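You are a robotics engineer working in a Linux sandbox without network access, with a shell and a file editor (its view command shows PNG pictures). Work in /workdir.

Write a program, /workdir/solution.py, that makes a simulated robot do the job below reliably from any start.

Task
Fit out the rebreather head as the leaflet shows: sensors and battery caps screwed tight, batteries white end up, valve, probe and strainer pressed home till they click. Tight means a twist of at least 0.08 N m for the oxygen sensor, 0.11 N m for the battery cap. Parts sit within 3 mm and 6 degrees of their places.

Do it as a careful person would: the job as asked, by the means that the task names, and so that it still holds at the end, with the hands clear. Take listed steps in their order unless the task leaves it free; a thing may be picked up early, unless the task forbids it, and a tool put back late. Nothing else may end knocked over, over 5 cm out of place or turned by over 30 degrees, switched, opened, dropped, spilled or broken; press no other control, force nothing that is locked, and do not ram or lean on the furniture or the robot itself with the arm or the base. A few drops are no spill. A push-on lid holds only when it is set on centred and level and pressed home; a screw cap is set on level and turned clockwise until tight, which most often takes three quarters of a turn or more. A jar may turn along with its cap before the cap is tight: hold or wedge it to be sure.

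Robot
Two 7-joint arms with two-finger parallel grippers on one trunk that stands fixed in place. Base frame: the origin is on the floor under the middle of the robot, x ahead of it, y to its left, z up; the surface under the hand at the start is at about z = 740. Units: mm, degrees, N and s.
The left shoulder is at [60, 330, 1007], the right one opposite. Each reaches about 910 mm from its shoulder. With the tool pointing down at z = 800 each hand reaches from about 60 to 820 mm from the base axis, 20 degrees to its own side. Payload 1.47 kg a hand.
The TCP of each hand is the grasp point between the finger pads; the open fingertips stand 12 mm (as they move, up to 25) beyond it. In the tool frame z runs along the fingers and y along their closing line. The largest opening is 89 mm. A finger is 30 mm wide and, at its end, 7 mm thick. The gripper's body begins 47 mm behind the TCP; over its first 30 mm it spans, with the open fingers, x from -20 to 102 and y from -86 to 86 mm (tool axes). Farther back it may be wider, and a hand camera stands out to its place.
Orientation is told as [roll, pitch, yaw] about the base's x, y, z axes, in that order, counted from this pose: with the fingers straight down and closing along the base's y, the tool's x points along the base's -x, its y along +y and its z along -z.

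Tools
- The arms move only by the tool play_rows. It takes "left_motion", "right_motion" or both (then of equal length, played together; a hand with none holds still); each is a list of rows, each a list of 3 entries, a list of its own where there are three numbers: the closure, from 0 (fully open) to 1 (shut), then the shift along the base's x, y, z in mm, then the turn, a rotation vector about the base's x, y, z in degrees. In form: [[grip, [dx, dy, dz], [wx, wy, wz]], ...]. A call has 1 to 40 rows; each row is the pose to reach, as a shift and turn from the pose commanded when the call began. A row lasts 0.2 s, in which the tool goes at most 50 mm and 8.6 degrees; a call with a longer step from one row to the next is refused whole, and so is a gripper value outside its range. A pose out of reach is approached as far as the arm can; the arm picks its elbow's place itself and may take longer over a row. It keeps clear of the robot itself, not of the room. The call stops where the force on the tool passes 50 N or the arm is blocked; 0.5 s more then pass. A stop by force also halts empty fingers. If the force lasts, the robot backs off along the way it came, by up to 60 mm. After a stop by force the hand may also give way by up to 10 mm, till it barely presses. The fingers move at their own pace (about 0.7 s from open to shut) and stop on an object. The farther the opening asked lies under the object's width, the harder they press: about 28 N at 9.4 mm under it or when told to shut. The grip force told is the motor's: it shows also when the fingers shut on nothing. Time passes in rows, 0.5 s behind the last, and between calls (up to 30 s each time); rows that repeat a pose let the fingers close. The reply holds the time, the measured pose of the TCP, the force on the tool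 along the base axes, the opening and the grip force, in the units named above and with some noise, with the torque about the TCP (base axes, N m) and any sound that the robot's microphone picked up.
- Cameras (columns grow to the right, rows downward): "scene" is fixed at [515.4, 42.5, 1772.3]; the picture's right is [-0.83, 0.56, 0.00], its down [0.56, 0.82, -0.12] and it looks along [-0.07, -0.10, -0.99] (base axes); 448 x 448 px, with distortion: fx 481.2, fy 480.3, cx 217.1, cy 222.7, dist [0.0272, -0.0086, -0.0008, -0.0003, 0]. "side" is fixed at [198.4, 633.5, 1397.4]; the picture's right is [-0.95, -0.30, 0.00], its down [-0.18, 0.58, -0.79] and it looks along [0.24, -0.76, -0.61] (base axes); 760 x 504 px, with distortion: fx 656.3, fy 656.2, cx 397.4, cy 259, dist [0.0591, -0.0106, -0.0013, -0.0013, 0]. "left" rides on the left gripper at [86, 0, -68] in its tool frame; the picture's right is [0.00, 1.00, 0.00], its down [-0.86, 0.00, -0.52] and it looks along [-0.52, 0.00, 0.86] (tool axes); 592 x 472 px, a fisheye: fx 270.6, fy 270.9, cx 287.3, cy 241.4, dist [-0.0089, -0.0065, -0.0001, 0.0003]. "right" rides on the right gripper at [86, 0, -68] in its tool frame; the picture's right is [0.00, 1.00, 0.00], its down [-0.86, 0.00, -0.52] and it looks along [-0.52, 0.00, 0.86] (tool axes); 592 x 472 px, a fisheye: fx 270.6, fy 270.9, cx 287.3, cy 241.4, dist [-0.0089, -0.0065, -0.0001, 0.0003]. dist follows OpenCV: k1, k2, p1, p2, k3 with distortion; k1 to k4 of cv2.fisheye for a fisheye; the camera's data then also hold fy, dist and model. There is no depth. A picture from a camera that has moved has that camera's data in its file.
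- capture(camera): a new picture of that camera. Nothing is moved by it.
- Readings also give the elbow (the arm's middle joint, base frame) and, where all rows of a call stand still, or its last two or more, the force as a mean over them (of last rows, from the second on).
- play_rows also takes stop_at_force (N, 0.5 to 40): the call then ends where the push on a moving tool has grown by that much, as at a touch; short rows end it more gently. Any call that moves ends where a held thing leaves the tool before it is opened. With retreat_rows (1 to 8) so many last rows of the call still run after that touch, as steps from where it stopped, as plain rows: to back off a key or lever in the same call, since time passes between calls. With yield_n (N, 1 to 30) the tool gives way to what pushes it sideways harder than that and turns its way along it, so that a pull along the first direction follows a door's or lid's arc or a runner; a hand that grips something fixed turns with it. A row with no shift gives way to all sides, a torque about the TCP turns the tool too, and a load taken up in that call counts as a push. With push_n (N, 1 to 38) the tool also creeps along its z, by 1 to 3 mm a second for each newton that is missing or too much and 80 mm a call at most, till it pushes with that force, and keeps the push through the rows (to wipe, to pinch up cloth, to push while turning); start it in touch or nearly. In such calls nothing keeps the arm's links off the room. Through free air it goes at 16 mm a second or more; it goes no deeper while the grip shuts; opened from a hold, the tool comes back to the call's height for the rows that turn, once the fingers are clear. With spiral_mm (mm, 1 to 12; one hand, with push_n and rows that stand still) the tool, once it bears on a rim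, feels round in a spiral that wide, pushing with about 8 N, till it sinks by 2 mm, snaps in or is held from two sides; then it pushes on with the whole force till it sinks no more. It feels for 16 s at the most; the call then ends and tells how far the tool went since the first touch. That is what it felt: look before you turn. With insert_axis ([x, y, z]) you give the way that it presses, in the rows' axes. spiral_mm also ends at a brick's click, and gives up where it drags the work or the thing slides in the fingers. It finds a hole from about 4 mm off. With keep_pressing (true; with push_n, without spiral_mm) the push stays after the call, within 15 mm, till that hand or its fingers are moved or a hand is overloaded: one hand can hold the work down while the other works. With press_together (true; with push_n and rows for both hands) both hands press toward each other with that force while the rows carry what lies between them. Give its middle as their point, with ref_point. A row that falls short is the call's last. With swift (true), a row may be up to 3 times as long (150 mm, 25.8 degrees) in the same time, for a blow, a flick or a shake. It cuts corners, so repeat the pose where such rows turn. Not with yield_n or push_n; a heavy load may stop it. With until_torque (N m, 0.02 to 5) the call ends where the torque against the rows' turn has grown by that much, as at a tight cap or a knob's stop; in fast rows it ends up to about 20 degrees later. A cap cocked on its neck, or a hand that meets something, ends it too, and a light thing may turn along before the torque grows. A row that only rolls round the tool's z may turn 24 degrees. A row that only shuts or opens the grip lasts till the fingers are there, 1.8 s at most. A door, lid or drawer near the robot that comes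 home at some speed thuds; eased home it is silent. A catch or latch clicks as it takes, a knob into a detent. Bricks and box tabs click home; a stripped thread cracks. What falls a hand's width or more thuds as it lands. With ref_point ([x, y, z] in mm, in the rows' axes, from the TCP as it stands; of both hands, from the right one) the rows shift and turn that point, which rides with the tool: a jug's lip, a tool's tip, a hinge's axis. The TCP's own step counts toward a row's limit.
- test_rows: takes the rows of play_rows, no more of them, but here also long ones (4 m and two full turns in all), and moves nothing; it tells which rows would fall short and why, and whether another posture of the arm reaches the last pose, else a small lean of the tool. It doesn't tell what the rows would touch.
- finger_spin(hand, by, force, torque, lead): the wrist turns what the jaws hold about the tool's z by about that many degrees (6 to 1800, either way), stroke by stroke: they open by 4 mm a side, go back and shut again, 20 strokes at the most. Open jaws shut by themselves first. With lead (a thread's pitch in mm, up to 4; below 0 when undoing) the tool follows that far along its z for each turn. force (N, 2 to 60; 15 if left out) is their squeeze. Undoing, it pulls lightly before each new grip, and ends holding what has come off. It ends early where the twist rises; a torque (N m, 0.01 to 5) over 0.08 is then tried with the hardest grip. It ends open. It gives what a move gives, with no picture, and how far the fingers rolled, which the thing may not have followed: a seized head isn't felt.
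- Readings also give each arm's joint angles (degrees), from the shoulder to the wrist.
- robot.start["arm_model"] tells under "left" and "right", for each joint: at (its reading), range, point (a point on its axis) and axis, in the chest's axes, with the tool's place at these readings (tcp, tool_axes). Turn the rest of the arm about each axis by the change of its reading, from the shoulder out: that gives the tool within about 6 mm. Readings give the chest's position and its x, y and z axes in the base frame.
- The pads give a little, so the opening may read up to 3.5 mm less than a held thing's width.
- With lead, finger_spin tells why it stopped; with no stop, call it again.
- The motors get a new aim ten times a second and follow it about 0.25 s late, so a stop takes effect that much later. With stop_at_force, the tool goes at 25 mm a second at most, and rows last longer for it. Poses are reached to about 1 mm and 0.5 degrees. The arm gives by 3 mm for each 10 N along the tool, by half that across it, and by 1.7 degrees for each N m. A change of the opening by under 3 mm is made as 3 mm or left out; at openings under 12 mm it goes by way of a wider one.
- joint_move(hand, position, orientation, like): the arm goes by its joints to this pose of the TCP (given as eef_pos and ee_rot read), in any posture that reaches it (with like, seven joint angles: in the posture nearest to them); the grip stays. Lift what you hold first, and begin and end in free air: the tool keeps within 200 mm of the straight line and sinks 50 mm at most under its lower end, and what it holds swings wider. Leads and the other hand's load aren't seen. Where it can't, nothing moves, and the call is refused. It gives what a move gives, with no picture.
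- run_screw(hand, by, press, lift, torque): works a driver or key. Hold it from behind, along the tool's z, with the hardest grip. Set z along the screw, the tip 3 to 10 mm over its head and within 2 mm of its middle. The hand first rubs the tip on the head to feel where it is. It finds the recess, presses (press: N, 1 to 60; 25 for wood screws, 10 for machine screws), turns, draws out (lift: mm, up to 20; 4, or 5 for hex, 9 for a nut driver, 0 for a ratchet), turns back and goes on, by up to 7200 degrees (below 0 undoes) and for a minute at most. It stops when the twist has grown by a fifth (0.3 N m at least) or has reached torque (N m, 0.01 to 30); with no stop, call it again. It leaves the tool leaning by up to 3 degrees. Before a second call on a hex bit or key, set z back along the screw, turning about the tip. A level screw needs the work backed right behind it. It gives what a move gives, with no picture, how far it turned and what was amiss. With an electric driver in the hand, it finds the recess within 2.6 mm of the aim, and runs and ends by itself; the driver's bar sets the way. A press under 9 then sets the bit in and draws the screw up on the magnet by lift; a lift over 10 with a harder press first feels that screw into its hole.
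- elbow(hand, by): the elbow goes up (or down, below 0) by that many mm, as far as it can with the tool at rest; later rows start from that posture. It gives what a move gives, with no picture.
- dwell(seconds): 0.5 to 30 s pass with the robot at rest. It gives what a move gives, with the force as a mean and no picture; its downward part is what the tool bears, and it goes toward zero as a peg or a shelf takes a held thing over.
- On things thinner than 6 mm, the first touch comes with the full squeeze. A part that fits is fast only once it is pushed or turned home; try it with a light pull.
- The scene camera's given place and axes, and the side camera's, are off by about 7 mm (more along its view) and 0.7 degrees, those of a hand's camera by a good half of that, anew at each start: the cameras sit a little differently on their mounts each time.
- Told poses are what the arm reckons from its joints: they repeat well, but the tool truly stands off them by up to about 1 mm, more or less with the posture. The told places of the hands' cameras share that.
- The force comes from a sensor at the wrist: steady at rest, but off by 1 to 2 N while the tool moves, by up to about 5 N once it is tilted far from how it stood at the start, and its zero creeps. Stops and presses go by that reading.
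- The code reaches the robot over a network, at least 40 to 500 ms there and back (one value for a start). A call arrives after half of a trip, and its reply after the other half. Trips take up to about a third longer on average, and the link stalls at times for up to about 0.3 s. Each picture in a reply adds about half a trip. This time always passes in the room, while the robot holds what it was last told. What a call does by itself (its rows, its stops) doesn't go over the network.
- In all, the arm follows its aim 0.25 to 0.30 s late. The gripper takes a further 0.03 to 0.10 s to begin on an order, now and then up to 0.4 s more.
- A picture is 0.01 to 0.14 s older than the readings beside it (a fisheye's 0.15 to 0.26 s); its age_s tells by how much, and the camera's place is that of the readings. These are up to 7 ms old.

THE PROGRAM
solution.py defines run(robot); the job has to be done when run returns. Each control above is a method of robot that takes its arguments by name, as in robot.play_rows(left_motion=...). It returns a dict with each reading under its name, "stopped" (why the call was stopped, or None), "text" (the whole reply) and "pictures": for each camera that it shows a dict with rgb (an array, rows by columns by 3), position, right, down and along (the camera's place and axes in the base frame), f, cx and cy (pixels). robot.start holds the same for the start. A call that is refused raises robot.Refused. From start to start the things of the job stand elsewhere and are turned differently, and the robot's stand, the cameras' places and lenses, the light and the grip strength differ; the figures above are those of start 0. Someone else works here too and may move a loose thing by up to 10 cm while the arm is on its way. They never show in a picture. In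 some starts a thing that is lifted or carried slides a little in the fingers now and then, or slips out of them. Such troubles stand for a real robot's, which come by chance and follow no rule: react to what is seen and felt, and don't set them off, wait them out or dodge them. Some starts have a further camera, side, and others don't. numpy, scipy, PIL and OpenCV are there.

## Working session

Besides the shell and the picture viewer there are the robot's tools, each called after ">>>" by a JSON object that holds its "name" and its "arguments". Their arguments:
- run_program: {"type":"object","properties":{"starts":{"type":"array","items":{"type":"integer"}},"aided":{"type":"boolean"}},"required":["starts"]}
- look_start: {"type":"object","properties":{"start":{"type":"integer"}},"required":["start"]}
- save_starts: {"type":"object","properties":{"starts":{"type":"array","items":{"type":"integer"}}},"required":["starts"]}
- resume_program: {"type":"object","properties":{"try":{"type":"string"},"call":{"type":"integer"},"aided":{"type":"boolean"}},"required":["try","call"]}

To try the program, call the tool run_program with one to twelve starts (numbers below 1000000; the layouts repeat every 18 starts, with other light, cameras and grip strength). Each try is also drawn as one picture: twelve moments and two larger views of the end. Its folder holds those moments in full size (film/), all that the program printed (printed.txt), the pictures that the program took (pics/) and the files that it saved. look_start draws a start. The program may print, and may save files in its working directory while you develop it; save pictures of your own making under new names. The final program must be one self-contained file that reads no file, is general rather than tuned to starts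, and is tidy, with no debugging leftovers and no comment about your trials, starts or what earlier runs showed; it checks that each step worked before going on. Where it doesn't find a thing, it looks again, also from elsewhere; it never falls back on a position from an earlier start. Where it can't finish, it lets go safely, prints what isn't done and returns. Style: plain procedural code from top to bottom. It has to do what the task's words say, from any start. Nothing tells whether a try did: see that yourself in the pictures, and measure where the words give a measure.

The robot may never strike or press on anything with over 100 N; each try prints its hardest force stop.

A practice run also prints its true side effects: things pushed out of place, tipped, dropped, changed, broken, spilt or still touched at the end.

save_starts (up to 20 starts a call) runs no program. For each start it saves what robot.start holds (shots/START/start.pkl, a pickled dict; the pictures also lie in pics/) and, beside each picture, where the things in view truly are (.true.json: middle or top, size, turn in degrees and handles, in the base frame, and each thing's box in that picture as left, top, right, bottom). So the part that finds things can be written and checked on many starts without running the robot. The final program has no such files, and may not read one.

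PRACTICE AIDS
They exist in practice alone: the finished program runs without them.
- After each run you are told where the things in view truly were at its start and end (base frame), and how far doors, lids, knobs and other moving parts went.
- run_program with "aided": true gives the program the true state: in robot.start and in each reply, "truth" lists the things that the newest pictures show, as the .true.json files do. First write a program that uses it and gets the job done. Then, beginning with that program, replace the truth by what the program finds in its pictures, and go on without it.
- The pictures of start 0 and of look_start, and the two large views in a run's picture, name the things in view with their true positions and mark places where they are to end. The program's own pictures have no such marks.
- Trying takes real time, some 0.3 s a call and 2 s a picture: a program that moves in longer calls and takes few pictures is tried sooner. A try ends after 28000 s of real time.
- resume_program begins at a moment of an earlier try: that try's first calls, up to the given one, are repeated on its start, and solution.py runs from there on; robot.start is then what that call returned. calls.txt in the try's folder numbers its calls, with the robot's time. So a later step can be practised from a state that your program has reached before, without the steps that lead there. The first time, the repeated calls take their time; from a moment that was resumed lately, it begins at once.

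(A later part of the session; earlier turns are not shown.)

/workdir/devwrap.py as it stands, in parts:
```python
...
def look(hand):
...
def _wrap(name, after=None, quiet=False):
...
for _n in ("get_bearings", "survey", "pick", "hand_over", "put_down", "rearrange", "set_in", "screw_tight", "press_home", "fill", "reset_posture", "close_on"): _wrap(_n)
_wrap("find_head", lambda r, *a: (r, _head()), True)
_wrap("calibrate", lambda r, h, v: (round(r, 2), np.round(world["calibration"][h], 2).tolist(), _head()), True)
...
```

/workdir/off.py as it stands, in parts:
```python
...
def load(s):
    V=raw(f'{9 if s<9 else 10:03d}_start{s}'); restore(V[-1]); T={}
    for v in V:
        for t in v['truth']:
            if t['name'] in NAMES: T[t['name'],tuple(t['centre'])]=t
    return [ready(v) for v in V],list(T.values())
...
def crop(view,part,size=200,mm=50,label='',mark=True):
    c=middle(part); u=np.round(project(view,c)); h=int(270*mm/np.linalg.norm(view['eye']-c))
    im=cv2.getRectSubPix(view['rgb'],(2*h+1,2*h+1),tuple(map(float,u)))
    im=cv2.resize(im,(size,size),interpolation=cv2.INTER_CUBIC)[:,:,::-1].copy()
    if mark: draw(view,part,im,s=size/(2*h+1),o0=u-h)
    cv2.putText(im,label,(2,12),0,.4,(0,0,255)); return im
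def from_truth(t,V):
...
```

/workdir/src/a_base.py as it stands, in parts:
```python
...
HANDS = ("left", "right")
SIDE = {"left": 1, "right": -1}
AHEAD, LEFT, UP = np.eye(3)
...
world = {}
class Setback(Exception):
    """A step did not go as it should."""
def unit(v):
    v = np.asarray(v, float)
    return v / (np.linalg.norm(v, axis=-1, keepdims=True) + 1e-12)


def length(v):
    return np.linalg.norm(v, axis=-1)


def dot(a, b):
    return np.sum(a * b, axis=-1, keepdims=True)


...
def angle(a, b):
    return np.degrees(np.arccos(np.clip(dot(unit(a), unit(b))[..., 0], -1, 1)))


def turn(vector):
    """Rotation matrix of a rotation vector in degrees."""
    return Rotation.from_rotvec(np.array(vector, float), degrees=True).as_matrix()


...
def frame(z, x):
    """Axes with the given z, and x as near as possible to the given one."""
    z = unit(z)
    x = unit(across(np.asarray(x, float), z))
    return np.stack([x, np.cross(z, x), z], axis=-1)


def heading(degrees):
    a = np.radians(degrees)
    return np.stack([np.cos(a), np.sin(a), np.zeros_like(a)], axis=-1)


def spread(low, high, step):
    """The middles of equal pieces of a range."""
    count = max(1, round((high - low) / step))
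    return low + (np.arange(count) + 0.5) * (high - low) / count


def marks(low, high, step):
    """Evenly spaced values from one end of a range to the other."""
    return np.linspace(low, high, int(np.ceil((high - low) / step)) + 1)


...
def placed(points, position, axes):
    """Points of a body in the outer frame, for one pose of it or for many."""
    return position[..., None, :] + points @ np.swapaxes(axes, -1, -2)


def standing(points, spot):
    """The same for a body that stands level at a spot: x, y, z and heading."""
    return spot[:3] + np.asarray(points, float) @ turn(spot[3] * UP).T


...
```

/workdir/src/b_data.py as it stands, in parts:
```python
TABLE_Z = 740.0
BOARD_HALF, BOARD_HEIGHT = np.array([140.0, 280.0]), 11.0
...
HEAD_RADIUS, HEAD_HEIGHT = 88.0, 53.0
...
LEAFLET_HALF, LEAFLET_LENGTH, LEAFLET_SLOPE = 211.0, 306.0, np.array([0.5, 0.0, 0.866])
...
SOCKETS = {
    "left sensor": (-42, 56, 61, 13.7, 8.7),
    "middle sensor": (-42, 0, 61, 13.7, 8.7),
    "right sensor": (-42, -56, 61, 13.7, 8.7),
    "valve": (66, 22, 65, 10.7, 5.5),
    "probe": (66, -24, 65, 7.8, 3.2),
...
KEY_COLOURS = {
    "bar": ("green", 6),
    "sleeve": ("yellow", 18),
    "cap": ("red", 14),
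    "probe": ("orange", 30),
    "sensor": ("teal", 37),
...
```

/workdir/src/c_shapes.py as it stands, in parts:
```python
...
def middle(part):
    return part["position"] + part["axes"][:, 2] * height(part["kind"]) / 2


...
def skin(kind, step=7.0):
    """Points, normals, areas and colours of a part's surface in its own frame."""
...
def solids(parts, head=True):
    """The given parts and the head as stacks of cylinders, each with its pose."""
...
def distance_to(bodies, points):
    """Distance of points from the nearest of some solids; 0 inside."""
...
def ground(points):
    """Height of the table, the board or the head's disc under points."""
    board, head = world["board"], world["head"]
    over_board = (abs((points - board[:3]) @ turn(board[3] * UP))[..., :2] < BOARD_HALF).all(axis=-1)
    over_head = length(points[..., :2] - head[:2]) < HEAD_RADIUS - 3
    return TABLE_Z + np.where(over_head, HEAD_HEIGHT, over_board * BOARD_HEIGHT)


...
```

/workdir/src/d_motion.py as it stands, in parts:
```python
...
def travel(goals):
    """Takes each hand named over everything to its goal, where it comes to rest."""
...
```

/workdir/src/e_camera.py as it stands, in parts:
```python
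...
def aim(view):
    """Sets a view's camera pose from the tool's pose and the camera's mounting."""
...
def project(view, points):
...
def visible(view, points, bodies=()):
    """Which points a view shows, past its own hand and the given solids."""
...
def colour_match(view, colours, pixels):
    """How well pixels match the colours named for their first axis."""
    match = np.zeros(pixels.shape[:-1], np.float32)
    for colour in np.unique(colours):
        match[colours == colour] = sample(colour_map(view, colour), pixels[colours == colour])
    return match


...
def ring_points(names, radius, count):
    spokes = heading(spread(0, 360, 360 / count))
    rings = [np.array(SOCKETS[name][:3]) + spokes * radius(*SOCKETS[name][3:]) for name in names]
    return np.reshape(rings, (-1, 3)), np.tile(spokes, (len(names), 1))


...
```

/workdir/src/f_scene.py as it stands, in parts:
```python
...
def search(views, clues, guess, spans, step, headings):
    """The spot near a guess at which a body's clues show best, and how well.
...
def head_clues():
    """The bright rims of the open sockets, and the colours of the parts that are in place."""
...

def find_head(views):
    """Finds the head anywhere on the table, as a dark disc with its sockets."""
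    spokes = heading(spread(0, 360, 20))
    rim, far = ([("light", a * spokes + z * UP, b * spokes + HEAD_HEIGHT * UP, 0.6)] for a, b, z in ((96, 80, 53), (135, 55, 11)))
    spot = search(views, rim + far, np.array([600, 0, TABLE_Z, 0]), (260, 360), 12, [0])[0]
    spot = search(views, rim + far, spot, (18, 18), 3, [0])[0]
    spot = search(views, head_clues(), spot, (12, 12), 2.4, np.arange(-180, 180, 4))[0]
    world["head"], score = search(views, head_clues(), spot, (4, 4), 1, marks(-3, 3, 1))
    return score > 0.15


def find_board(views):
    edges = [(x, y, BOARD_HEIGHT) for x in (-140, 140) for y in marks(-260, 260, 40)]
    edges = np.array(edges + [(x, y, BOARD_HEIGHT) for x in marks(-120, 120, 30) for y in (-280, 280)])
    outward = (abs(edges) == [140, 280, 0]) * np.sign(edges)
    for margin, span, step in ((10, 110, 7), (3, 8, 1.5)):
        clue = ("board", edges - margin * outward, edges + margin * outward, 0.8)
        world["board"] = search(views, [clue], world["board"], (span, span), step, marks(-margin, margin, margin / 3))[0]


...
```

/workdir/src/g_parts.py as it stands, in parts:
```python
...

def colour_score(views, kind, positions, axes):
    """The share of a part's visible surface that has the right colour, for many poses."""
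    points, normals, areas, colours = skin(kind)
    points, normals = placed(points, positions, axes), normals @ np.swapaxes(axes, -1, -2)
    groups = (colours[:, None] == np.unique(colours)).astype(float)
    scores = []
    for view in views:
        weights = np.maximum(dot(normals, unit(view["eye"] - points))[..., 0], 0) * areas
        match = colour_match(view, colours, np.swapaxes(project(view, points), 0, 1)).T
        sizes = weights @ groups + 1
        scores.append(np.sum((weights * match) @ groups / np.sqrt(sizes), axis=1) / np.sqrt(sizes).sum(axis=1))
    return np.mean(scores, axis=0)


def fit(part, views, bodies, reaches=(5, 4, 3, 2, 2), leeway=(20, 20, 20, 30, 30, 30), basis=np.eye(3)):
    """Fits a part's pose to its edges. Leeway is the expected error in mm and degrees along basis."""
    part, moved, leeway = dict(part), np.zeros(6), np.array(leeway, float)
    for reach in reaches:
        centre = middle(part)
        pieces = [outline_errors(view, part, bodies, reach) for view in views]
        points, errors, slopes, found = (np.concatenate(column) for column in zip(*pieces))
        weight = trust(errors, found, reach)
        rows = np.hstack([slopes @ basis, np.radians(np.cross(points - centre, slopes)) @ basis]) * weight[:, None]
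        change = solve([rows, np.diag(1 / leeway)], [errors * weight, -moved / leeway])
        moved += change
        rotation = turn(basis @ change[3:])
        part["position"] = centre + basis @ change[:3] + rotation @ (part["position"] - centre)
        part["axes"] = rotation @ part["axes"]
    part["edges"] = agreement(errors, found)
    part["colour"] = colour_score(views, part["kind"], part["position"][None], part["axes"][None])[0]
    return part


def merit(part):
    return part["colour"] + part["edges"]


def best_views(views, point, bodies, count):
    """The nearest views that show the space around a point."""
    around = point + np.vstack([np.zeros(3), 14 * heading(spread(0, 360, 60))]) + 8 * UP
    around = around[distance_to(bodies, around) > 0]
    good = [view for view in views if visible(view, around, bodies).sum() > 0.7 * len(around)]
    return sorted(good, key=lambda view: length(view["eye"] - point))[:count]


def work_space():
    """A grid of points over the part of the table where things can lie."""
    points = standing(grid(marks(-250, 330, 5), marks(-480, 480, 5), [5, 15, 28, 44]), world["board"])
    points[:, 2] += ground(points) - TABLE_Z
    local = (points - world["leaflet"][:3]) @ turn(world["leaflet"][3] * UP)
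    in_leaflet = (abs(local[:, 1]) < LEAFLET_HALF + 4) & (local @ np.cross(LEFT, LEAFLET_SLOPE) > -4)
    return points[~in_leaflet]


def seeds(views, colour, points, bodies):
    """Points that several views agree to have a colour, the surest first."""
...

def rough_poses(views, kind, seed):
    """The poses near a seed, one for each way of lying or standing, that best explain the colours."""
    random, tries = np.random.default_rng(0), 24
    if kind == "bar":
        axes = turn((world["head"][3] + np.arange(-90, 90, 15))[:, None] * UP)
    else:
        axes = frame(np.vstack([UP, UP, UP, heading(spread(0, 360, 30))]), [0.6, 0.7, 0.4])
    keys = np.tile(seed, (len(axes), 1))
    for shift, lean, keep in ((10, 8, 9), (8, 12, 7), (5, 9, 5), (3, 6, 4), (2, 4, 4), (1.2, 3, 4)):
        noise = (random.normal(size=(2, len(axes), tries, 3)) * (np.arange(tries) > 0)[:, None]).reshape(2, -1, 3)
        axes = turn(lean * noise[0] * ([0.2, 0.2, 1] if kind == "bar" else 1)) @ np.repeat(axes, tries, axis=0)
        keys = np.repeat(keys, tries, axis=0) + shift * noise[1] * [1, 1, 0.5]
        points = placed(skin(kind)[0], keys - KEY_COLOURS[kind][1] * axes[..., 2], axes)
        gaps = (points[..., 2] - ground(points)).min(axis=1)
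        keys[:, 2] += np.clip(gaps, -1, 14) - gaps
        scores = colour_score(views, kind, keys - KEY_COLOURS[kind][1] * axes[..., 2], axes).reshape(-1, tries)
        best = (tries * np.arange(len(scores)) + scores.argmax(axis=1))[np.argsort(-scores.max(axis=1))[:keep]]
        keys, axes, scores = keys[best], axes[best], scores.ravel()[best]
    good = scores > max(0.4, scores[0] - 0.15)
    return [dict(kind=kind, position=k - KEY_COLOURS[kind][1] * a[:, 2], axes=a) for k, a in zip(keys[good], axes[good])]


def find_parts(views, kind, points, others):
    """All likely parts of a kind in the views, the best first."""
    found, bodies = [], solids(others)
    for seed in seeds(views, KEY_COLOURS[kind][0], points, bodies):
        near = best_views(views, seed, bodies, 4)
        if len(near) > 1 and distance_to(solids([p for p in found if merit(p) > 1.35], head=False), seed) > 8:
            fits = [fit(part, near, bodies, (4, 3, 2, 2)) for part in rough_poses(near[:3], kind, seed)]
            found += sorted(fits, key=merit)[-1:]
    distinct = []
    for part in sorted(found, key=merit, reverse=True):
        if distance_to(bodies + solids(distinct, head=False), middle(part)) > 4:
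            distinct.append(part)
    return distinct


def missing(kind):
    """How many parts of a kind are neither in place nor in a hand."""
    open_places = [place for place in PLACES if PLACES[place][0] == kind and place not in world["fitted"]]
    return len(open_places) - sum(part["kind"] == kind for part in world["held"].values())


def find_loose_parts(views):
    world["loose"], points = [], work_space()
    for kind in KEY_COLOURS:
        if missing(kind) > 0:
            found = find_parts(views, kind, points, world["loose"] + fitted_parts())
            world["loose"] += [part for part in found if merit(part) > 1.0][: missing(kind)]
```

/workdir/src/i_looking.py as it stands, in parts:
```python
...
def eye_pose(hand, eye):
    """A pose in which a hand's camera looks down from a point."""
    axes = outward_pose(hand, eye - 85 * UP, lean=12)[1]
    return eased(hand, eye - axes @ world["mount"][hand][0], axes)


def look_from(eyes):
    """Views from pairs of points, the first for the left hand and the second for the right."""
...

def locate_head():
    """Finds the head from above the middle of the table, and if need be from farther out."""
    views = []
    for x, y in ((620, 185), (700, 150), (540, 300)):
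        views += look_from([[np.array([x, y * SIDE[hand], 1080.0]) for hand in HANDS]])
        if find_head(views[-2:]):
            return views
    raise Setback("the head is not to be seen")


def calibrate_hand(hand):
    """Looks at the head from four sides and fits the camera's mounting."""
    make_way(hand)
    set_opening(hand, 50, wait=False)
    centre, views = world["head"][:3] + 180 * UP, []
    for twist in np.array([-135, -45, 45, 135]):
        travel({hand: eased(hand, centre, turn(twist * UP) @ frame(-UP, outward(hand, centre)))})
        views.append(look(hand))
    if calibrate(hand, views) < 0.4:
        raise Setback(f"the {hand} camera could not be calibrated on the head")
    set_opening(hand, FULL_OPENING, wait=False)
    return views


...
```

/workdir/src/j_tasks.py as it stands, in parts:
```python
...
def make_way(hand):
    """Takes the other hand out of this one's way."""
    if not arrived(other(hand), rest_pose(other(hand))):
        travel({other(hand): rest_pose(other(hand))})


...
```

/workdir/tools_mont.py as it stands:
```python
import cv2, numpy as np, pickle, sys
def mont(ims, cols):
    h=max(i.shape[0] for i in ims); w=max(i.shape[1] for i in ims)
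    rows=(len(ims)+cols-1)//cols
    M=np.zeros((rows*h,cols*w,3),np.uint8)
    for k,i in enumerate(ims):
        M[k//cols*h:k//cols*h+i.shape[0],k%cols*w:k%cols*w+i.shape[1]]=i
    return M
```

View /workdir/v/a.png

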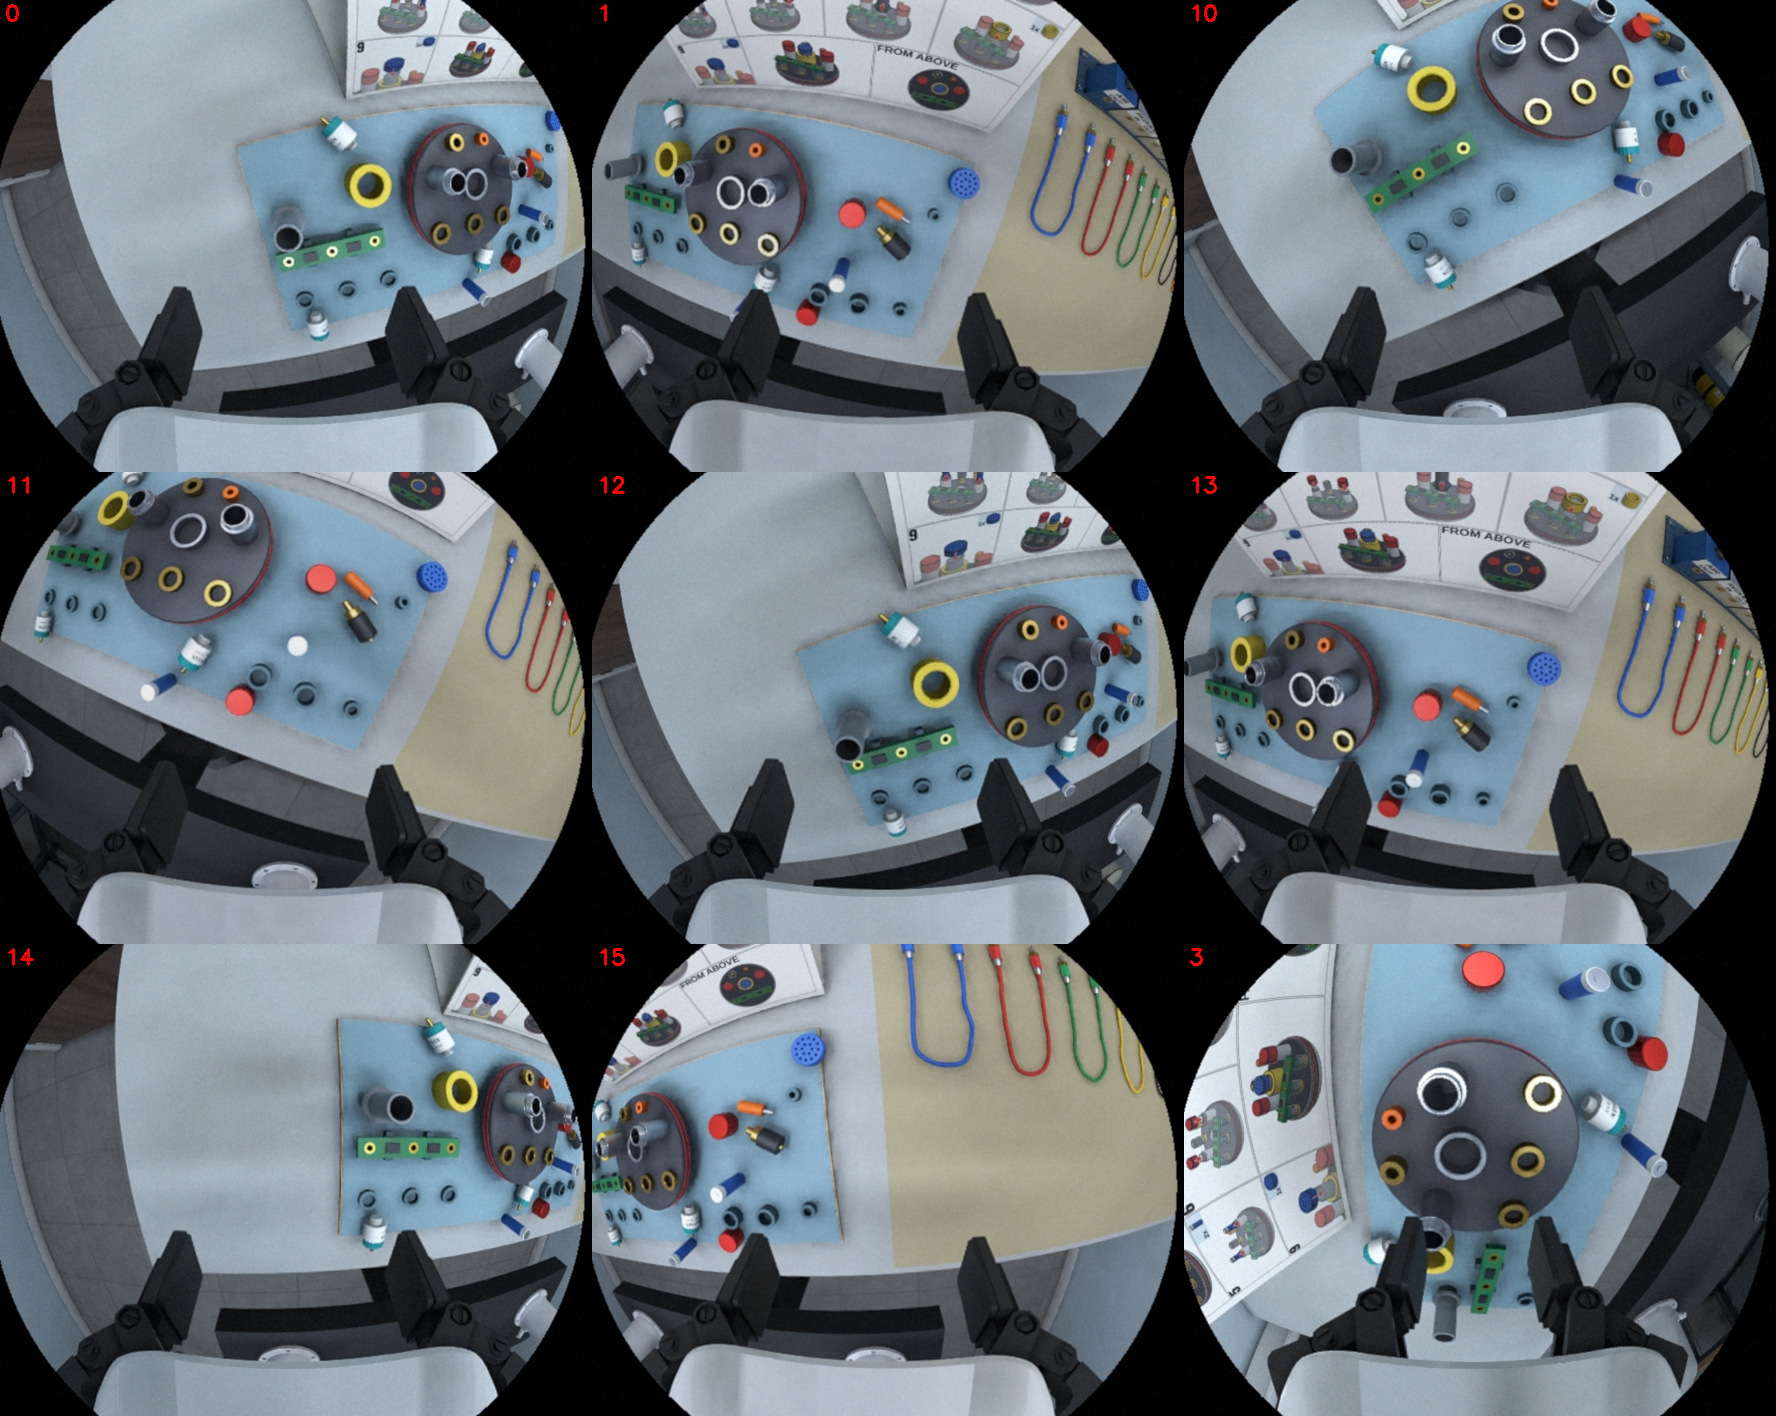

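```bash
cd /workdir && for s in 9 10 17; do grep -E "find_head|calibrate cpu" runs/010_start$s/log.txt | cut -c1-200; done; grep -h "find_head" runs/009*/log.txt runs/010*/log.txt | cut -c30-120
python3 - <<'EOF'
exec(open('/workdir/off.py').read())
ims=[]
for s in (9,10,17):
    V,T=load(s)
    for i in (0,1):
        im=V[i]['rgb'][:,:,::-1].copy()
        P=standing(ring_points(list(SOCKETS),lambda o,i:o,24)[0],V[2]['world']['head'])
        V[i]['eye']=V[i]['position']; V[i]['axes']=np.column_stack([V[i][k] for k in ('right','down','along')])
        for u in project(V[i],P): cv2.circle(im,(int(u[0]+.5),int(u[1]+.5)),0,(0,0,255),-1)
        ims.append(im[:330])
cv2.imwrite('/workdir/v/a.png',mont(ims,2))
EOF
```

```text
   3.9   < find_head cpu 0.7 (np.True_, 'head [627.7 -64.6 740.   20. ] true ([630.0, -80.0, 797.0], -90.0)')
  21.1   < calibrate cpu 0.3 (np.float64(0.23), [-0.8, -0.99, -0.2, 0.14, 0.25, -0.05], 'head [627.6 -66.7 738.9  18.2] true ([630.0, -80.0, 797.0], -90.0)')
   3.9   < find_head cpu 0.7 (np.True_, 'head [573.2  43.2 740.   36. ] true ([580.0, 20.0, 797.0], -90.0)')
  21.2   < calibrate cpu 0.3 (np.float64(0.14), [2.2, 1.7, -0.41, 0.06, -1.22, 0.01], 'head [571.5  45.  736.5  36.7] true ([580.0, 20.0, 797.0], -90.0)')
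   4.5   < find_head cpu 0.7 (np.True_, 'head [690.9 -61.  740.  -93. ] true ([680.0, -80.0, 797.0], -90.0)')
  23.6   < calibrate cpu 0.2 (np.float64(0.14), [3.02, 1.1, -6.02, -0.11, -0.59, -0.04], 'head [691.4 -67.7 740.2 -93.1] true ([680.0, -80.0, 797.0], -90.0)')
(np.True_, 'head [530.7 -30.2 740.    0. ] true ([530.0, -30.0, 797.0], -90.0)')
(np.True_, 'head [579.   27.8 740.    0. ] true ([580.0, 20.0, 797.0], -90.0)')
(np.True_, 'head [ 630.3 -133.2  740.    -1. ] true ([630.0, -130.0, 797.0], -90.0)')
(np.True_, 'head [580.4 -77.6 740.    0. ] true ([580.0, -80.0, 797.0], -90.0)')
(np.True_, 'head [634.5  23.8 740.    1. ] true ([630.0, 20.0, 797.0], -90.0)')
(np.True_, 'head [628.5 -82.  740.    0. ] true ([630.0, -80.0, 797.0], -90.0)')
(np.True_, 'head [ 627.4 -133.6  740.     0. ] true ([630.0, -130.0, 797.0], -90.0)')
(np.True_, 'head [683.9 -31.6 740.    0. ] true ([680.0, -30.0, 797.0], -90.0)')
(np.True_, 'head [581.  -21.8 740.    0. ] true ([580.0, -30.0, 797.0], -90.0)')
(np.True_, 'head [573.2  43.2 740.   36. ] true ([580.0, 20.0, 797.0], -90.0)')
(np.True_, 'head [581.  18. 740.   0.] true ([580.0, 20.0, 797.0], -90.0)')
(np.True_, 'head [630.5 -23.  740.    1. ] true ([630.0, -30.0, 797.0], -90.0)')
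(np.True_, 'head [531.3  22.2 740.    0. ] true ([530.0, 20.0, 797.0], -90.0)')
(np.True_, 'head [ 528.5 -132.2  740.     0. ] true ([530.0, -130.0, 797.0], -90.0)')
(np.True_, 'head [542.7  21.  740.    0. ] true ([530.0, 20.0, 797.0], -90.0)')
(np.True_, 'head [584. -81. 740.   0.] true ([580.0, -80.0, 797.0], -90.0)')
(np.True_, 'head [690.9 -61.  740.  -93. ] true ([680.0, -80.0, 797.0], -90.0)')
(np.True_, 'head [627.7 -64.6 740.   20. ] true ([630.0, -80.0, 797.0], -90.0)')
```

View /workdir/v/a.png

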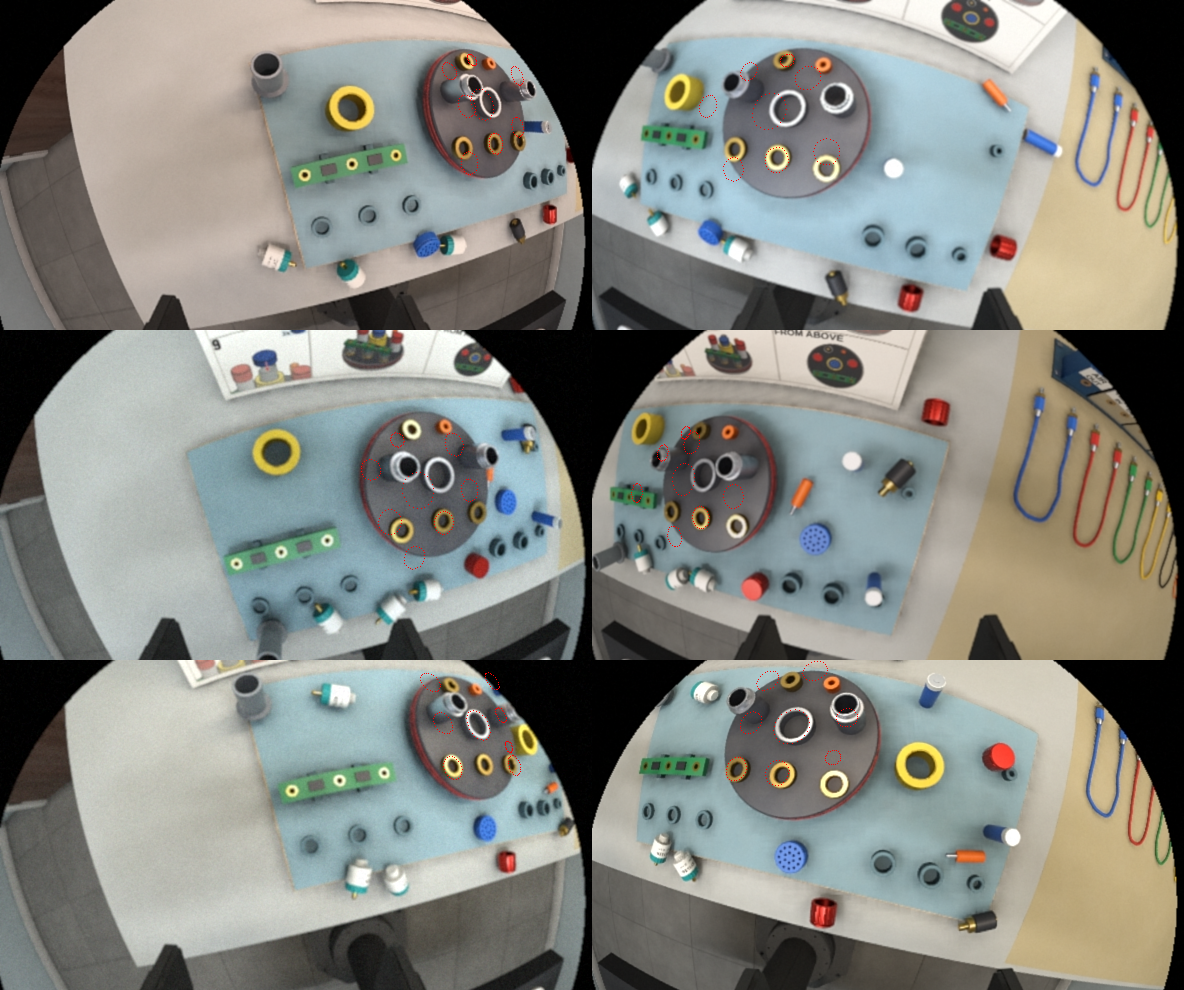

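```bash
cd /workdir && python3 - <<'EOF'
p='/workdir/src/f_scene.py'; s=open(p).read()
a=s.index('def find_head(views):'); b=s.index('def find_board')
s=s[:a]+'''def find_disc(views):
    """Finds the head anywhere on the table as a dark disc."""
    spokes = heading(spread(0, 360, 20))
    clues = [("light", a * spokes + z * UP, b * spokes + HEAD_HEIGHT * UP, 0.6) for a, b, z in ((98, 80, 53), (135, 55, 11))]
    spot = search(views, clues, np.array([600, 0, TABLE_Z, 0]), (260, 360), 12, [0])[0]
    world["head"], score = search(views, clues, spot, (18, 18), 3, [0])
    return score


def find_sockets(view):
    """Finds how the head is turned, in a view from above it."""
    spot = search([view], head_clues(), world["head"], (24, 24), 2.4, np.arange(-180, 180, 4))[0]
    world["head"], score = search([view], head_clues(), spot, (4, 4), 1, marks(-3, 3, 1))
    return score


'''+s[b:]
open(p,'w').write(s)
EOF
python3 - <<'EOF'
exec(open('/workdir/off.py').read())
for s in range(18):
    V,T=load(s); world['calibration']={h:np.zeros(6) for h in HANDS}
    for v in V: aim(v)
    H=[t for t in V[0]['truth'] if t['name']=='rebreather head'][0]['centre']
    a=find_disc(V[:2]); d=world['head'][:2]-H[:2]; t=time.time(); b=find_sockets(V[3]); print(s,round(a,2),d,round(b,2),world['head']-[*H[:2],740,0],round(time.time()-t,1))
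EOF
cat > mk_truth.py <<'EOF'
exec(open('/workdir/off.py').read())
out={}
for s in range(18):
    V,T=load(s)
    if len(V)<20: continue
    out[s]=[dict(from_truth(t,V),t=t) for t in T]
    print(s,len(T),[(p['kind'],p['t']['tilt'],p['t']['centre'][2]) for p in out[s] if p['t']['tilt'] not in (0,89,90,91)])
pickle.dump(out,open('/workdir/truth_parts.pkl','wb'))
EOF
python3 mk_truth.py
```

```text
0 0.6 [ 7.9 18. ] 0.82 [-4.1 -1.2  0.  -1. ] 1.1
1 0.65 [ 5.2 16. ] 0.95 [2.8 5.  0.  0. ] 1.1
2 0.48 [ 8.5 -8. ] 0.81 [ 1.3 -2.2  0.  -1. ] 1.2
3 0.54 [ 5.2 -1. ] 0.86 [ 0.8 -5.8  0.  -1. ] 1.1
4 0.67 [ 5.5 10. ] 0.89 [ 4.1 -5.4  0.   0. ] 1.1
5 0.5 [ 8.5 29. ] 0.4 [ 14.7   9.8   0.  -91. ] 1.1
6 0.48 [-6.4 -5. ] 0.87 [ 1.8 -0.2  0.   0. ] 1.1
7 0.51 [-3.3 -6. ] 0.89 [0.1 1.2 0.  1. ] 1.1
8 0.55 [ 8.2 15. ] 0.73 [ 2.4 -0.8  0.  -1. ] 1.1
9 0.5 [-6.4 -7. ] 0.94 [-0.6  1.2  0.   0. ] 1.0
10 0.56 [ 8.2 16. ] 0.98 [-1.4 -0.8  0.   0. ] 1.1
11 0.6 [  8.2 -17. ] 0.93 [-0.  -1.6  0.   0. ] 1.1
12 0.7 [11.5 18. ] 0.86 [ 5.7 -0.2  0.   0. ] 1.0
13 0.62 [4.9 7. ] 0.87 [-1.3 -0.2  0.   0. ] 1.0
14 0.48 [  4.9 -14. ] 0.84 [3.5 1.4 0.  0. ] 1.0
15 0.56 [  7.9 -11. ] 0.91 [ 7.9 -8.6  0.   0. ] 1.0
16 0.53 [ 8.2 -7. ] 0.76 [ 3.4 -0.8  0.   0. ] 1.1
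17 0.42 [-3.1 32. ] 0.41 [  6.5  52.6   0.  103. ] 1.1
0 13 []
1 13 [('tube', 96, 758.0), ('strainer', 19, 754.0)]
2 13 [('tube', 96, 758.0), ('strainer', 32, 757.0)]
3 13 []
4 13 []
5 13 [('strainer', 20, 754.0)]
6 13 [('tube', 96, 758.0)]
7 13 []
8 13 []
11 13 [('tube', 96, 758.0), ('sensor', 94, 755.0)]
12 13 []
13 13 [('strainer', 29, 757.0)]
14 13 []
15 13 [('sensor', 94, 766.0)]
16 13 [('tube', 96, 758.0), ('sleeve', 17, 765.0), ('sensor', 118, 759.0)]
```

```bash
cd /workdir && python3 - <<'EOF'
p='/workdir/src/f_scene.py'; s=open(p).read()
a=s.index('def find_disc(views):'); b=s.index('def find_sockets')
s=s[:a]+'''def find_disc(views):
    """Finds the head anywhere on the table as a dark disc."""
    spokes, spot = heading(spread(0, 360, 15)), np.array([600, 0, TABLE_Z, 0])
    for margin, spans, step in ((24, (260, 360), 12), (9, (48, 48), 3)):
        rings = [[(HEAD_RADIUS + m) * spokes + z * UP for m in (margin, -margin)] for z in (BOARD_HEIGHT, HEAD_HEIGHT)]
        spot = search(views, [("light", *pair, 0.6) for pair in rings], spot, spans, step, [0])[0]
    world["head"] = spot


'''+s[b:]
open(p,'w').write(s)
EOF
python3 - <<'EOF'
exec(open('/workdir/off.py').read())
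for s in range(18):
    V,T=load(s); world['calibration']={h:np.zeros(6) for h in HANDS}
    for v in V: aim(v)
    H=[t for t in V[0]['truth'] if t['name']=='rebreather head'][0]['centre']
    a=find_disc(V[:2]); d=world['head'][:2]-H[:2]; t=time.time(); b=find_sockets(V[3]); print(s,d,round(b,2),world['head']-[*H[:2],740,0],end=' | ')
EOF
python3 - <<'EOF'
exec(open('/workdir/off.py').read())
TP=pickle.load(open('truth_parts.pkl','rb'))
ims=[]
for s in (0,1,5,6,7,16):
    V,T=load(s)
    for p in [p for p in TP[s] if p['kind'] in('sensor','tube')]:
        vs=best_views(V[:16],middle(p),solids([]),4)
        for v in vs[:2]: ims.append(crop(v,p,150,50,'%d %d %d'%(s,[i for i,w in enumerate(V) if w is v][0],len(vs)),mark=False))
cv2.imwrite('v/a.png',mont(ims,8))
EOF
```

```text
0 [ 4.9 15. ] 0.82 [-3.7 -1.8  0.   0. ] | 1 [ 8. -8.] 0.96 [3.2 4.  0.  0. ] | 2 [ 5.5 25. ] 0.81 [ 1.7 -2.   0.  -1. ] | 3 [5.2 5. ] 0.86 [ 0.8 -5.6  0.  -1. ] | 4 [8.3 7. ] 0.88 [ 3.5 -5.   0.   0. ] | 5 [ 2.3 32. ] 0.41 [ 5.7 50.2  0.  -1. ] | 6 [2.5 7. ] 0.88 [ 2.5 -0.2  0.   0. ] | 7 [-3.3 27. ] 0.89 [0.5 1.  0.  1. ] | 8 [ 8. 15.] 0.74 [ 2.2 -0.8  0.  -1. ] | 9 [-3.4 20. ] 0.94 [-1.   0.8  0.   0. ] | 10 [20.  4.] 0.97 [-0.6 -1.8  0.   1. ] | 11 [ 5. 16.] 0.93 [ 0.2 -1.8  0.   0. ] | 12 [ 5.5 33. ] 0.42 [ 8.5 53.6  0.  -1. ] | 13 [10.7  4. ] 0.87 [-1.3  0.6  0.  -1. ] | 14 [ 4.7 -2. ] 0.83 [3.7 1.4 0.  0. ] | 15 [19.7  7. ] 0.92 [ 8.7 -9.4  0.   0. ] | 16 [10.8 -4. ] 0.75 [ 3.6 -0.6  0.   0. ] | 17 [ 2.7 29. ] 0.41 [  7.5  53.    0.  104. ] | 
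```

View /workdir/v/a.png

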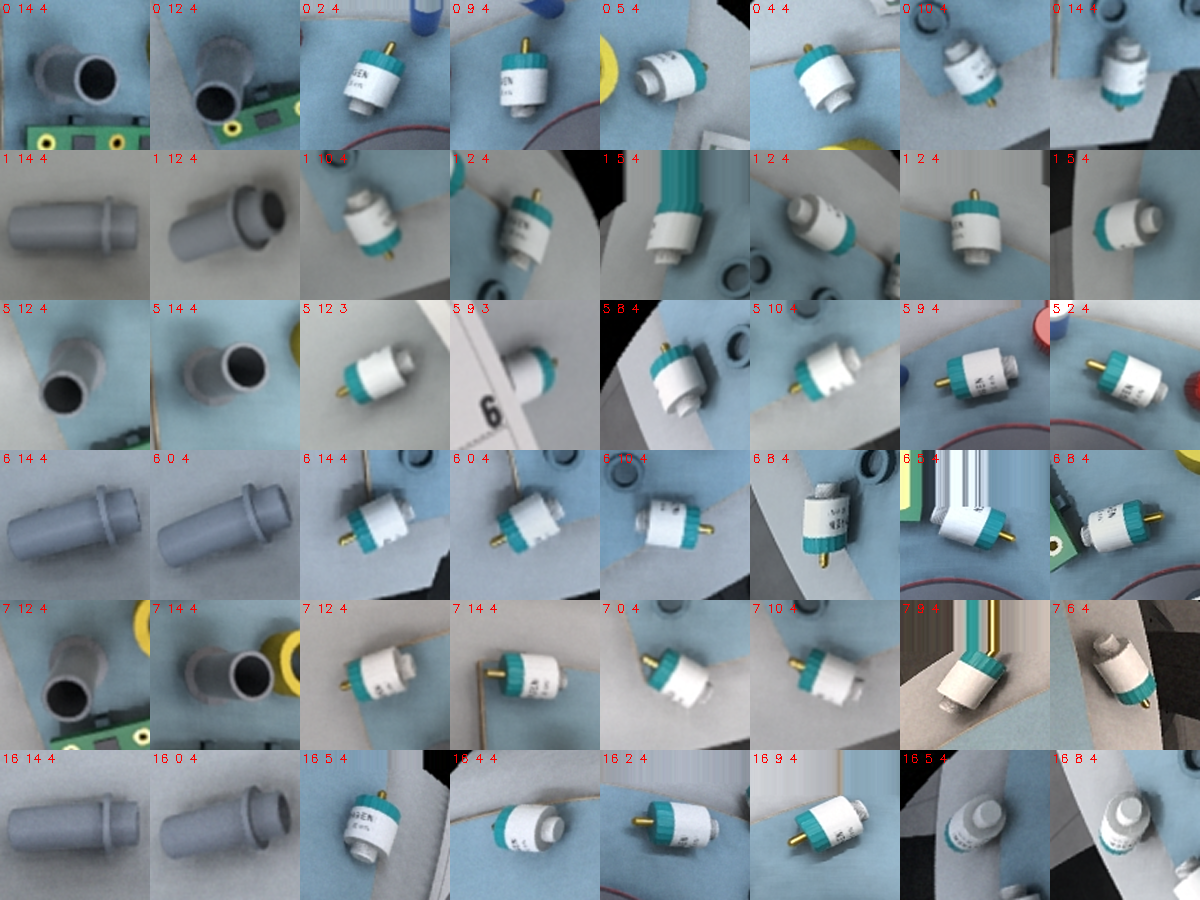

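```bash
cd /workdir && python3 - <<'EOF'
p='/workdir/src/f_scene.py'; s=open(p).read()
a=s.index('def find_disc(views):'); b=s.index('def find_board')
s=s[:a]+'''def find_disc(views):
    """Finds the head anywhere on the table as a dark disc."""
    spokes = heading(spread(0, 360, 20))
    clues = [("light", a * spokes + z * UP, b * spokes + HEAD_HEIGHT * UP, 0.6) for a, b, z in ((98, 80, 53), (135, 55, 11))]
    world["head"] = search(views, clues, np.array([600, 0, TABLE_Z, 0]), (260, 360), 8, [0])[0]


def find_sockets(view):
    """Finds just where the head is and how it is turned, in a view from above it."""
    spot = search([view], head_clues(), world["head"], (45, 45), 2.5, np.arange(-180, 180, 4))[0]
    world["head"], score = search([view], head_clues(), spot, (4, 4), 1, marks(-3, 3, 1))
    return score


'''+s[b:]
open(p,'w').write(s)
p='/workdir/src/i_looking.py'; s=open(p).read()
a=s.index('def locate_head():'); b=s.index('def calibrate_hand')
s=s[:a]+'''def locate_head():
    """Finds the head from above the middle of the table, and if need be from elsewhere."""
    hand = HANDS[0]
    for x, y in ((620, 185), (700, 150), (540, 300)):
        views = look_from([[np.array([x, y * SIDE[h], 1080.0]) for h in HANDS]])
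        find_disc(views)
        make_way(hand)
        travel({hand: eye_pose(hand, world["head"][:3] + [20, 20, 260])})
        if find_sockets(look(hand)) > 0.5:
            return views
    raise Setback("the head is not to be seen")


'''+s[b:]
open(p,'w').write(s)
p='/workdir/devwrap.py'; s=open(p).read()
s=s.replace('_wrap("find_head"','_wrap("find_sockets"'); open(p,'w').write(s)

p='/workdir/src/g_parts.py'; s=open(p).read()
a=s.index('def colour_score'); b=s.index('def fit(')
s=s[:a]+'''def colour_scores(views, kind, positions, axes):
    """For many poses of a part: the share of its outside that has the right colour, and how much that covers."""
    points, normals, areas, colours = skin(kind)
    points, normals = placed(points, positions, axes), normals @ np.swapaxes(axes, -1, -2)
    groups = (colours[:, None] == np.unique(colours)).astype(float)
    areas = areas / np.sqrt(groups @ (areas @ groups))
    shown, matched = 0, 0
    for view in views:
        weights = np.maximum(dot(normals, unit(view["eye"] - points))[..., 0], 0) * areas
        shown += weights.sum(axis=1)
        matched += np.sum(weights * colour_match(view, colours, np.swapaxes(project(view, points), 0, 1)).T, axis=1)
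    return matched / shown, (matched - 0.45 * shown) / (0.55 * len(views) * areas.sum() / 4)


'''+s[b:]
s=s.replace('part["colour"] = colour_score(views, part["kind"], part["position"][None], part["axes"][None])[0]','part["colour"] = colour_scores(views, part["kind"], part["position"][None], part["axes"][None])[0][0]')
a=s.index('def best_views'); b=s.index('def work_space')
s=s[:a]+'''def behind_leaflet(eye, points):
    spot = world["leaflet"]
    eye, points = ((p - spot[:3]) @ turn(spot[3] * UP) @ frame(LEAFLET_SLOPE, AHEAD) for p in (eye, points))
    crossing = eye + (points - eye) * (eye[0] / (eye[0] - points[:, :1]))
    return (points[:, 0] > -4) & (abs(crossing[:, 1]) < LEAFLET_HALF + 4) & (crossing[:, 2] < LEAFLET_LENGTH + 4)


def best_views(views, point, bodies, count):
    """The nearest views that show the space around a point."""
    around = point + np.vstack([np.zeros(3), 14 * heading(spread(0, 360, 60))]) + 8 * UP
    around = around[distance_to(bodies, around) > 0]
    wide = point + 36 * heading(spread(0, 360, 45))
    good = []
    for view in views:
        if visible(view, wide).all() and not behind_leaflet(view["eye"], point[None] + 0 * UP).any():
            if visible(view, around, bodies).sum() > 0.7 * len(around):
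                good.append(view)
    return sorted(good, key=lambda view: length(view["eye"] - point))[:count]


'''+s[b:]
a=s.index('def rough_poses'); b=s.index('def missing')
s=s[:a]+'''def rough_poses(views, kind, seed):
    """Poses of a part resting near a seed, for several ways of lying or standing, that explain the colours."""
    random, level = np.random.default_rng(0), KEY_COLOURS[kind][1]
    if kind == "bar":
        axes = turn((world["head"][3] + np.arange(-90, 90, 15))[:, None] * UP)
    else:
        axes = frame(np.vstack([UP, UP, heading(spread(0, 360, 22.5))]), [0.6, 0.7, 0.4])
    keys = np.tile(seed, (len(axes), 1))
    for shift, lean, tries, keep in ((10, 0, 24, 9), (7, 8, 24, 7), (4, 8, 24, 5), (2.5, 5, 24, 4), (1.5, 3, 24, 4)):
        noise = (random.normal(size=(2, len(axes), tries, 3)) * (np.arange(tries) > 0)[:, None]).reshape(2, -1, 3)
        axes = turn(lean * noise[0] * ([0, 0, 1] if kind == "bar" else 1)) @ np.repeat(axes, tries, axis=0)
        keys = np.repeat(keys, tries, axis=0) + shift * noise[1] * [1, 1, 0]
        points = placed(skin(kind)[0], keys - level * axes[..., 2], axes)
        keys[:, 2] -= (points[..., 2] - ground(points)).min(axis=1) - 13 * (kind == "bar")
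        tilts = angle(axes[..., 2], UP)
        scores = colour_scores(views, kind, keys - level * axes[..., 2], axes)[1] - 0.005 * abs((tilts + 45) % 90 - 45)
        scores = scores.reshape(-1, tries)
        best = (tries * np.arange(len(scores)) + scores.argmax(axis=1))[np.argsort(-scores.max(axis=1))[:keep]]
        keys, axes, scores = keys[best], axes[best], scores.ravel()[best]
        if scores[0] < -0.1:
            break
    good = scores > max(0.1, scores[0] - 0.25)
    return [dict(kind=kind, position=k - level * a[:, 2], axes=a) for k, a in zip(keys[good], axes[good])]


def find_parts(views, kind, points, others):
    """All likely parts of a kind in the views, the best first."""
    found, bodies = [], solids(others)
    for seed in seeds(views, KEY_COLOURS[kind][0], points, bodies):
        near = best_views(views, seed, bodies, 4)
        if len(near) > 1 and distance_to(solids([p for p in found if merit(p) > 1.35], head=False), seed) > 8:
            fits = [fit(part, near, bodies, (4, 3, 2, 2), (4, 4, 2, 3, 3, 10)) for part in rough_poses(near[:3], kind, seed)]
            found += sorted(fits, key=merit)[-1:]
    distinct = []
    for part in sorted(found, key=merit, reverse=True):
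        if distance_to(bodies + solids(distinct, head=False), middle(part)) > 4:
            distinct.append(part)
    return distinct


'''+s[b:]
open(p,'w').write(s)
EOF
cat > ev.py <<'EOF'
import os; os.environ['OMP_NUM_THREADS']=os.environ['OPENBLAS_NUM_THREADS']='1'
exec(open('/workdir/off.py').read()); cv2.setNumThreads(1)
from multiprocessing import Pool
TP=pickle.load(open('/workdir/truth_parts.pkl','rb'))
SEL=eval(sys.argv[1]) if len(sys.argv)>1 else list(range(16))
def one(s):
    V,T=load(s); V=[V[i] for i in SEL]; t=time.process_time(); find_loose_parts(V); t=time.process_time()-t
    out=[]; used=set(); lo=9
    for p in TP[s]:
        c=[(length(middle(q)-middle(p)),i) for i,q in enumerate(world['loose']) if q['kind']==p['kind']]
        d,i=min(c,default=(99,0))
        if d<15:
            q=world['loose'][i]; used.add(i); a=angle(q['axes'][:,2],p['axes'][:,2]); lo=min(lo,merit(q))
            if p['kind'] in('cap','sleeve'): a=min(a,180-a)
            if d>4 or a>12: out.append('%s%s d%.0f a%.0f m%.2f'%(p['kind'],middle(p).round(),d,a,merit(q)))
        else:
            vs=best_views(V,middle(p),solids([]),4); q=fit(p,vs,solids([]),(3,2),(2,)*6) if vs else dict(edges=0,colour=0)
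            out.append('MISS %s%s n%d e%.2f c%.2f'%(p['kind'],middle(p).round(),len(vs),q['edges'],q['colour']))
    out+=['FALSE %s%s e%.2f c%.2f'%(q['kind'],middle(q).round(),q['edges'],q['colour']) for i,q in enumerate(world['loose']) if i not in used]
    return '%d cpu %.0f lo %.2f: '%(s,t,lo)+'; '.join(out)
with Pool(2) as P:
    for r in P.imap(one,eval(sys.argv[2]) if len(sys.argv)>2 else list(TP)): print(r,flush=True)
EOF
python3 ev.py
```

```text
0 cpu 43 lo 1.32: MISS battery[368. -49. 783.] n4 e0.78 c0.67; MISS tube[539. 209. 791.] n4 e0.77 c0.86; MISS sensor[374. 206. 765.] n4 e0.74 c0.51; FALSE sensor[349. 187. 754.] e0.37 c0.65; FALSE battery[ 832. -468.  772.] e0.43 c0.84; FALSE tube[488. -58. 812.] e0.24 c0.89
1 cpu 40 lo 1.27: MISS sensor[418. 261. 765.] n4 e0.67 c0.55; MISS sensor[417.  52. 765.] n4 e0.64 c0.54
2 cpu 38 lo 1.40: battery[ 432. -263.  749.] d4 a12 m1.57
3 cpu 42 lo 1.51: MISS sensor[415. 171. 765.] n4 e0.74 c0.54
4 cpu 39 lo 1.49: 
5 cpu 39 lo 1.34: battery[ 479. -109.  783.] d4 a3 m1.38
6 cpu 40 lo 1.12: tube[726. 237. 758.] d1 a20 m1.72; sensor[474.  43. 766.] d5 a15 m1.12
7 cpu 42 lo 1.19: MISS battery[ 528. -236.  783.] n4 e0.88 c0.66; sleeve[720. 125. 769.] d8 a89 m1.19; sensor[486. -75. 755.] d5 a9 m1.25; FALSE battery[ 986. -475.  772.] e0.41 c0.81
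8 cpu 42 lo 1.41: 
11 cpu 44 lo 1.37: tube[638. 380. 758.] d1 a20 m1.58
12 cpu 38 lo 1.39: 
13 cpu 41 lo 1.45: strainer[ 653. -232.  757.] d2 a21 m1.58
14 cpu 39 lo 1.27: MISS sensor[375. -16. 766.] n4 e0.78 c0.66; MISS valve[ 420. -373.  778.] n4 e0.75 c0.69; FALSE valve[ 507. -121.  804.] e0.26 c0.81
15 cpu 39 lo 1.46: sensor[433. 173. 766.] d1 a91 m1.63
16 cpu 32 lo 1.31: sleeve[481. 217. 765.] d3 a76 m1.31; MISS sensor[401.  31. 759.] n4 e0.36 c0.57
```

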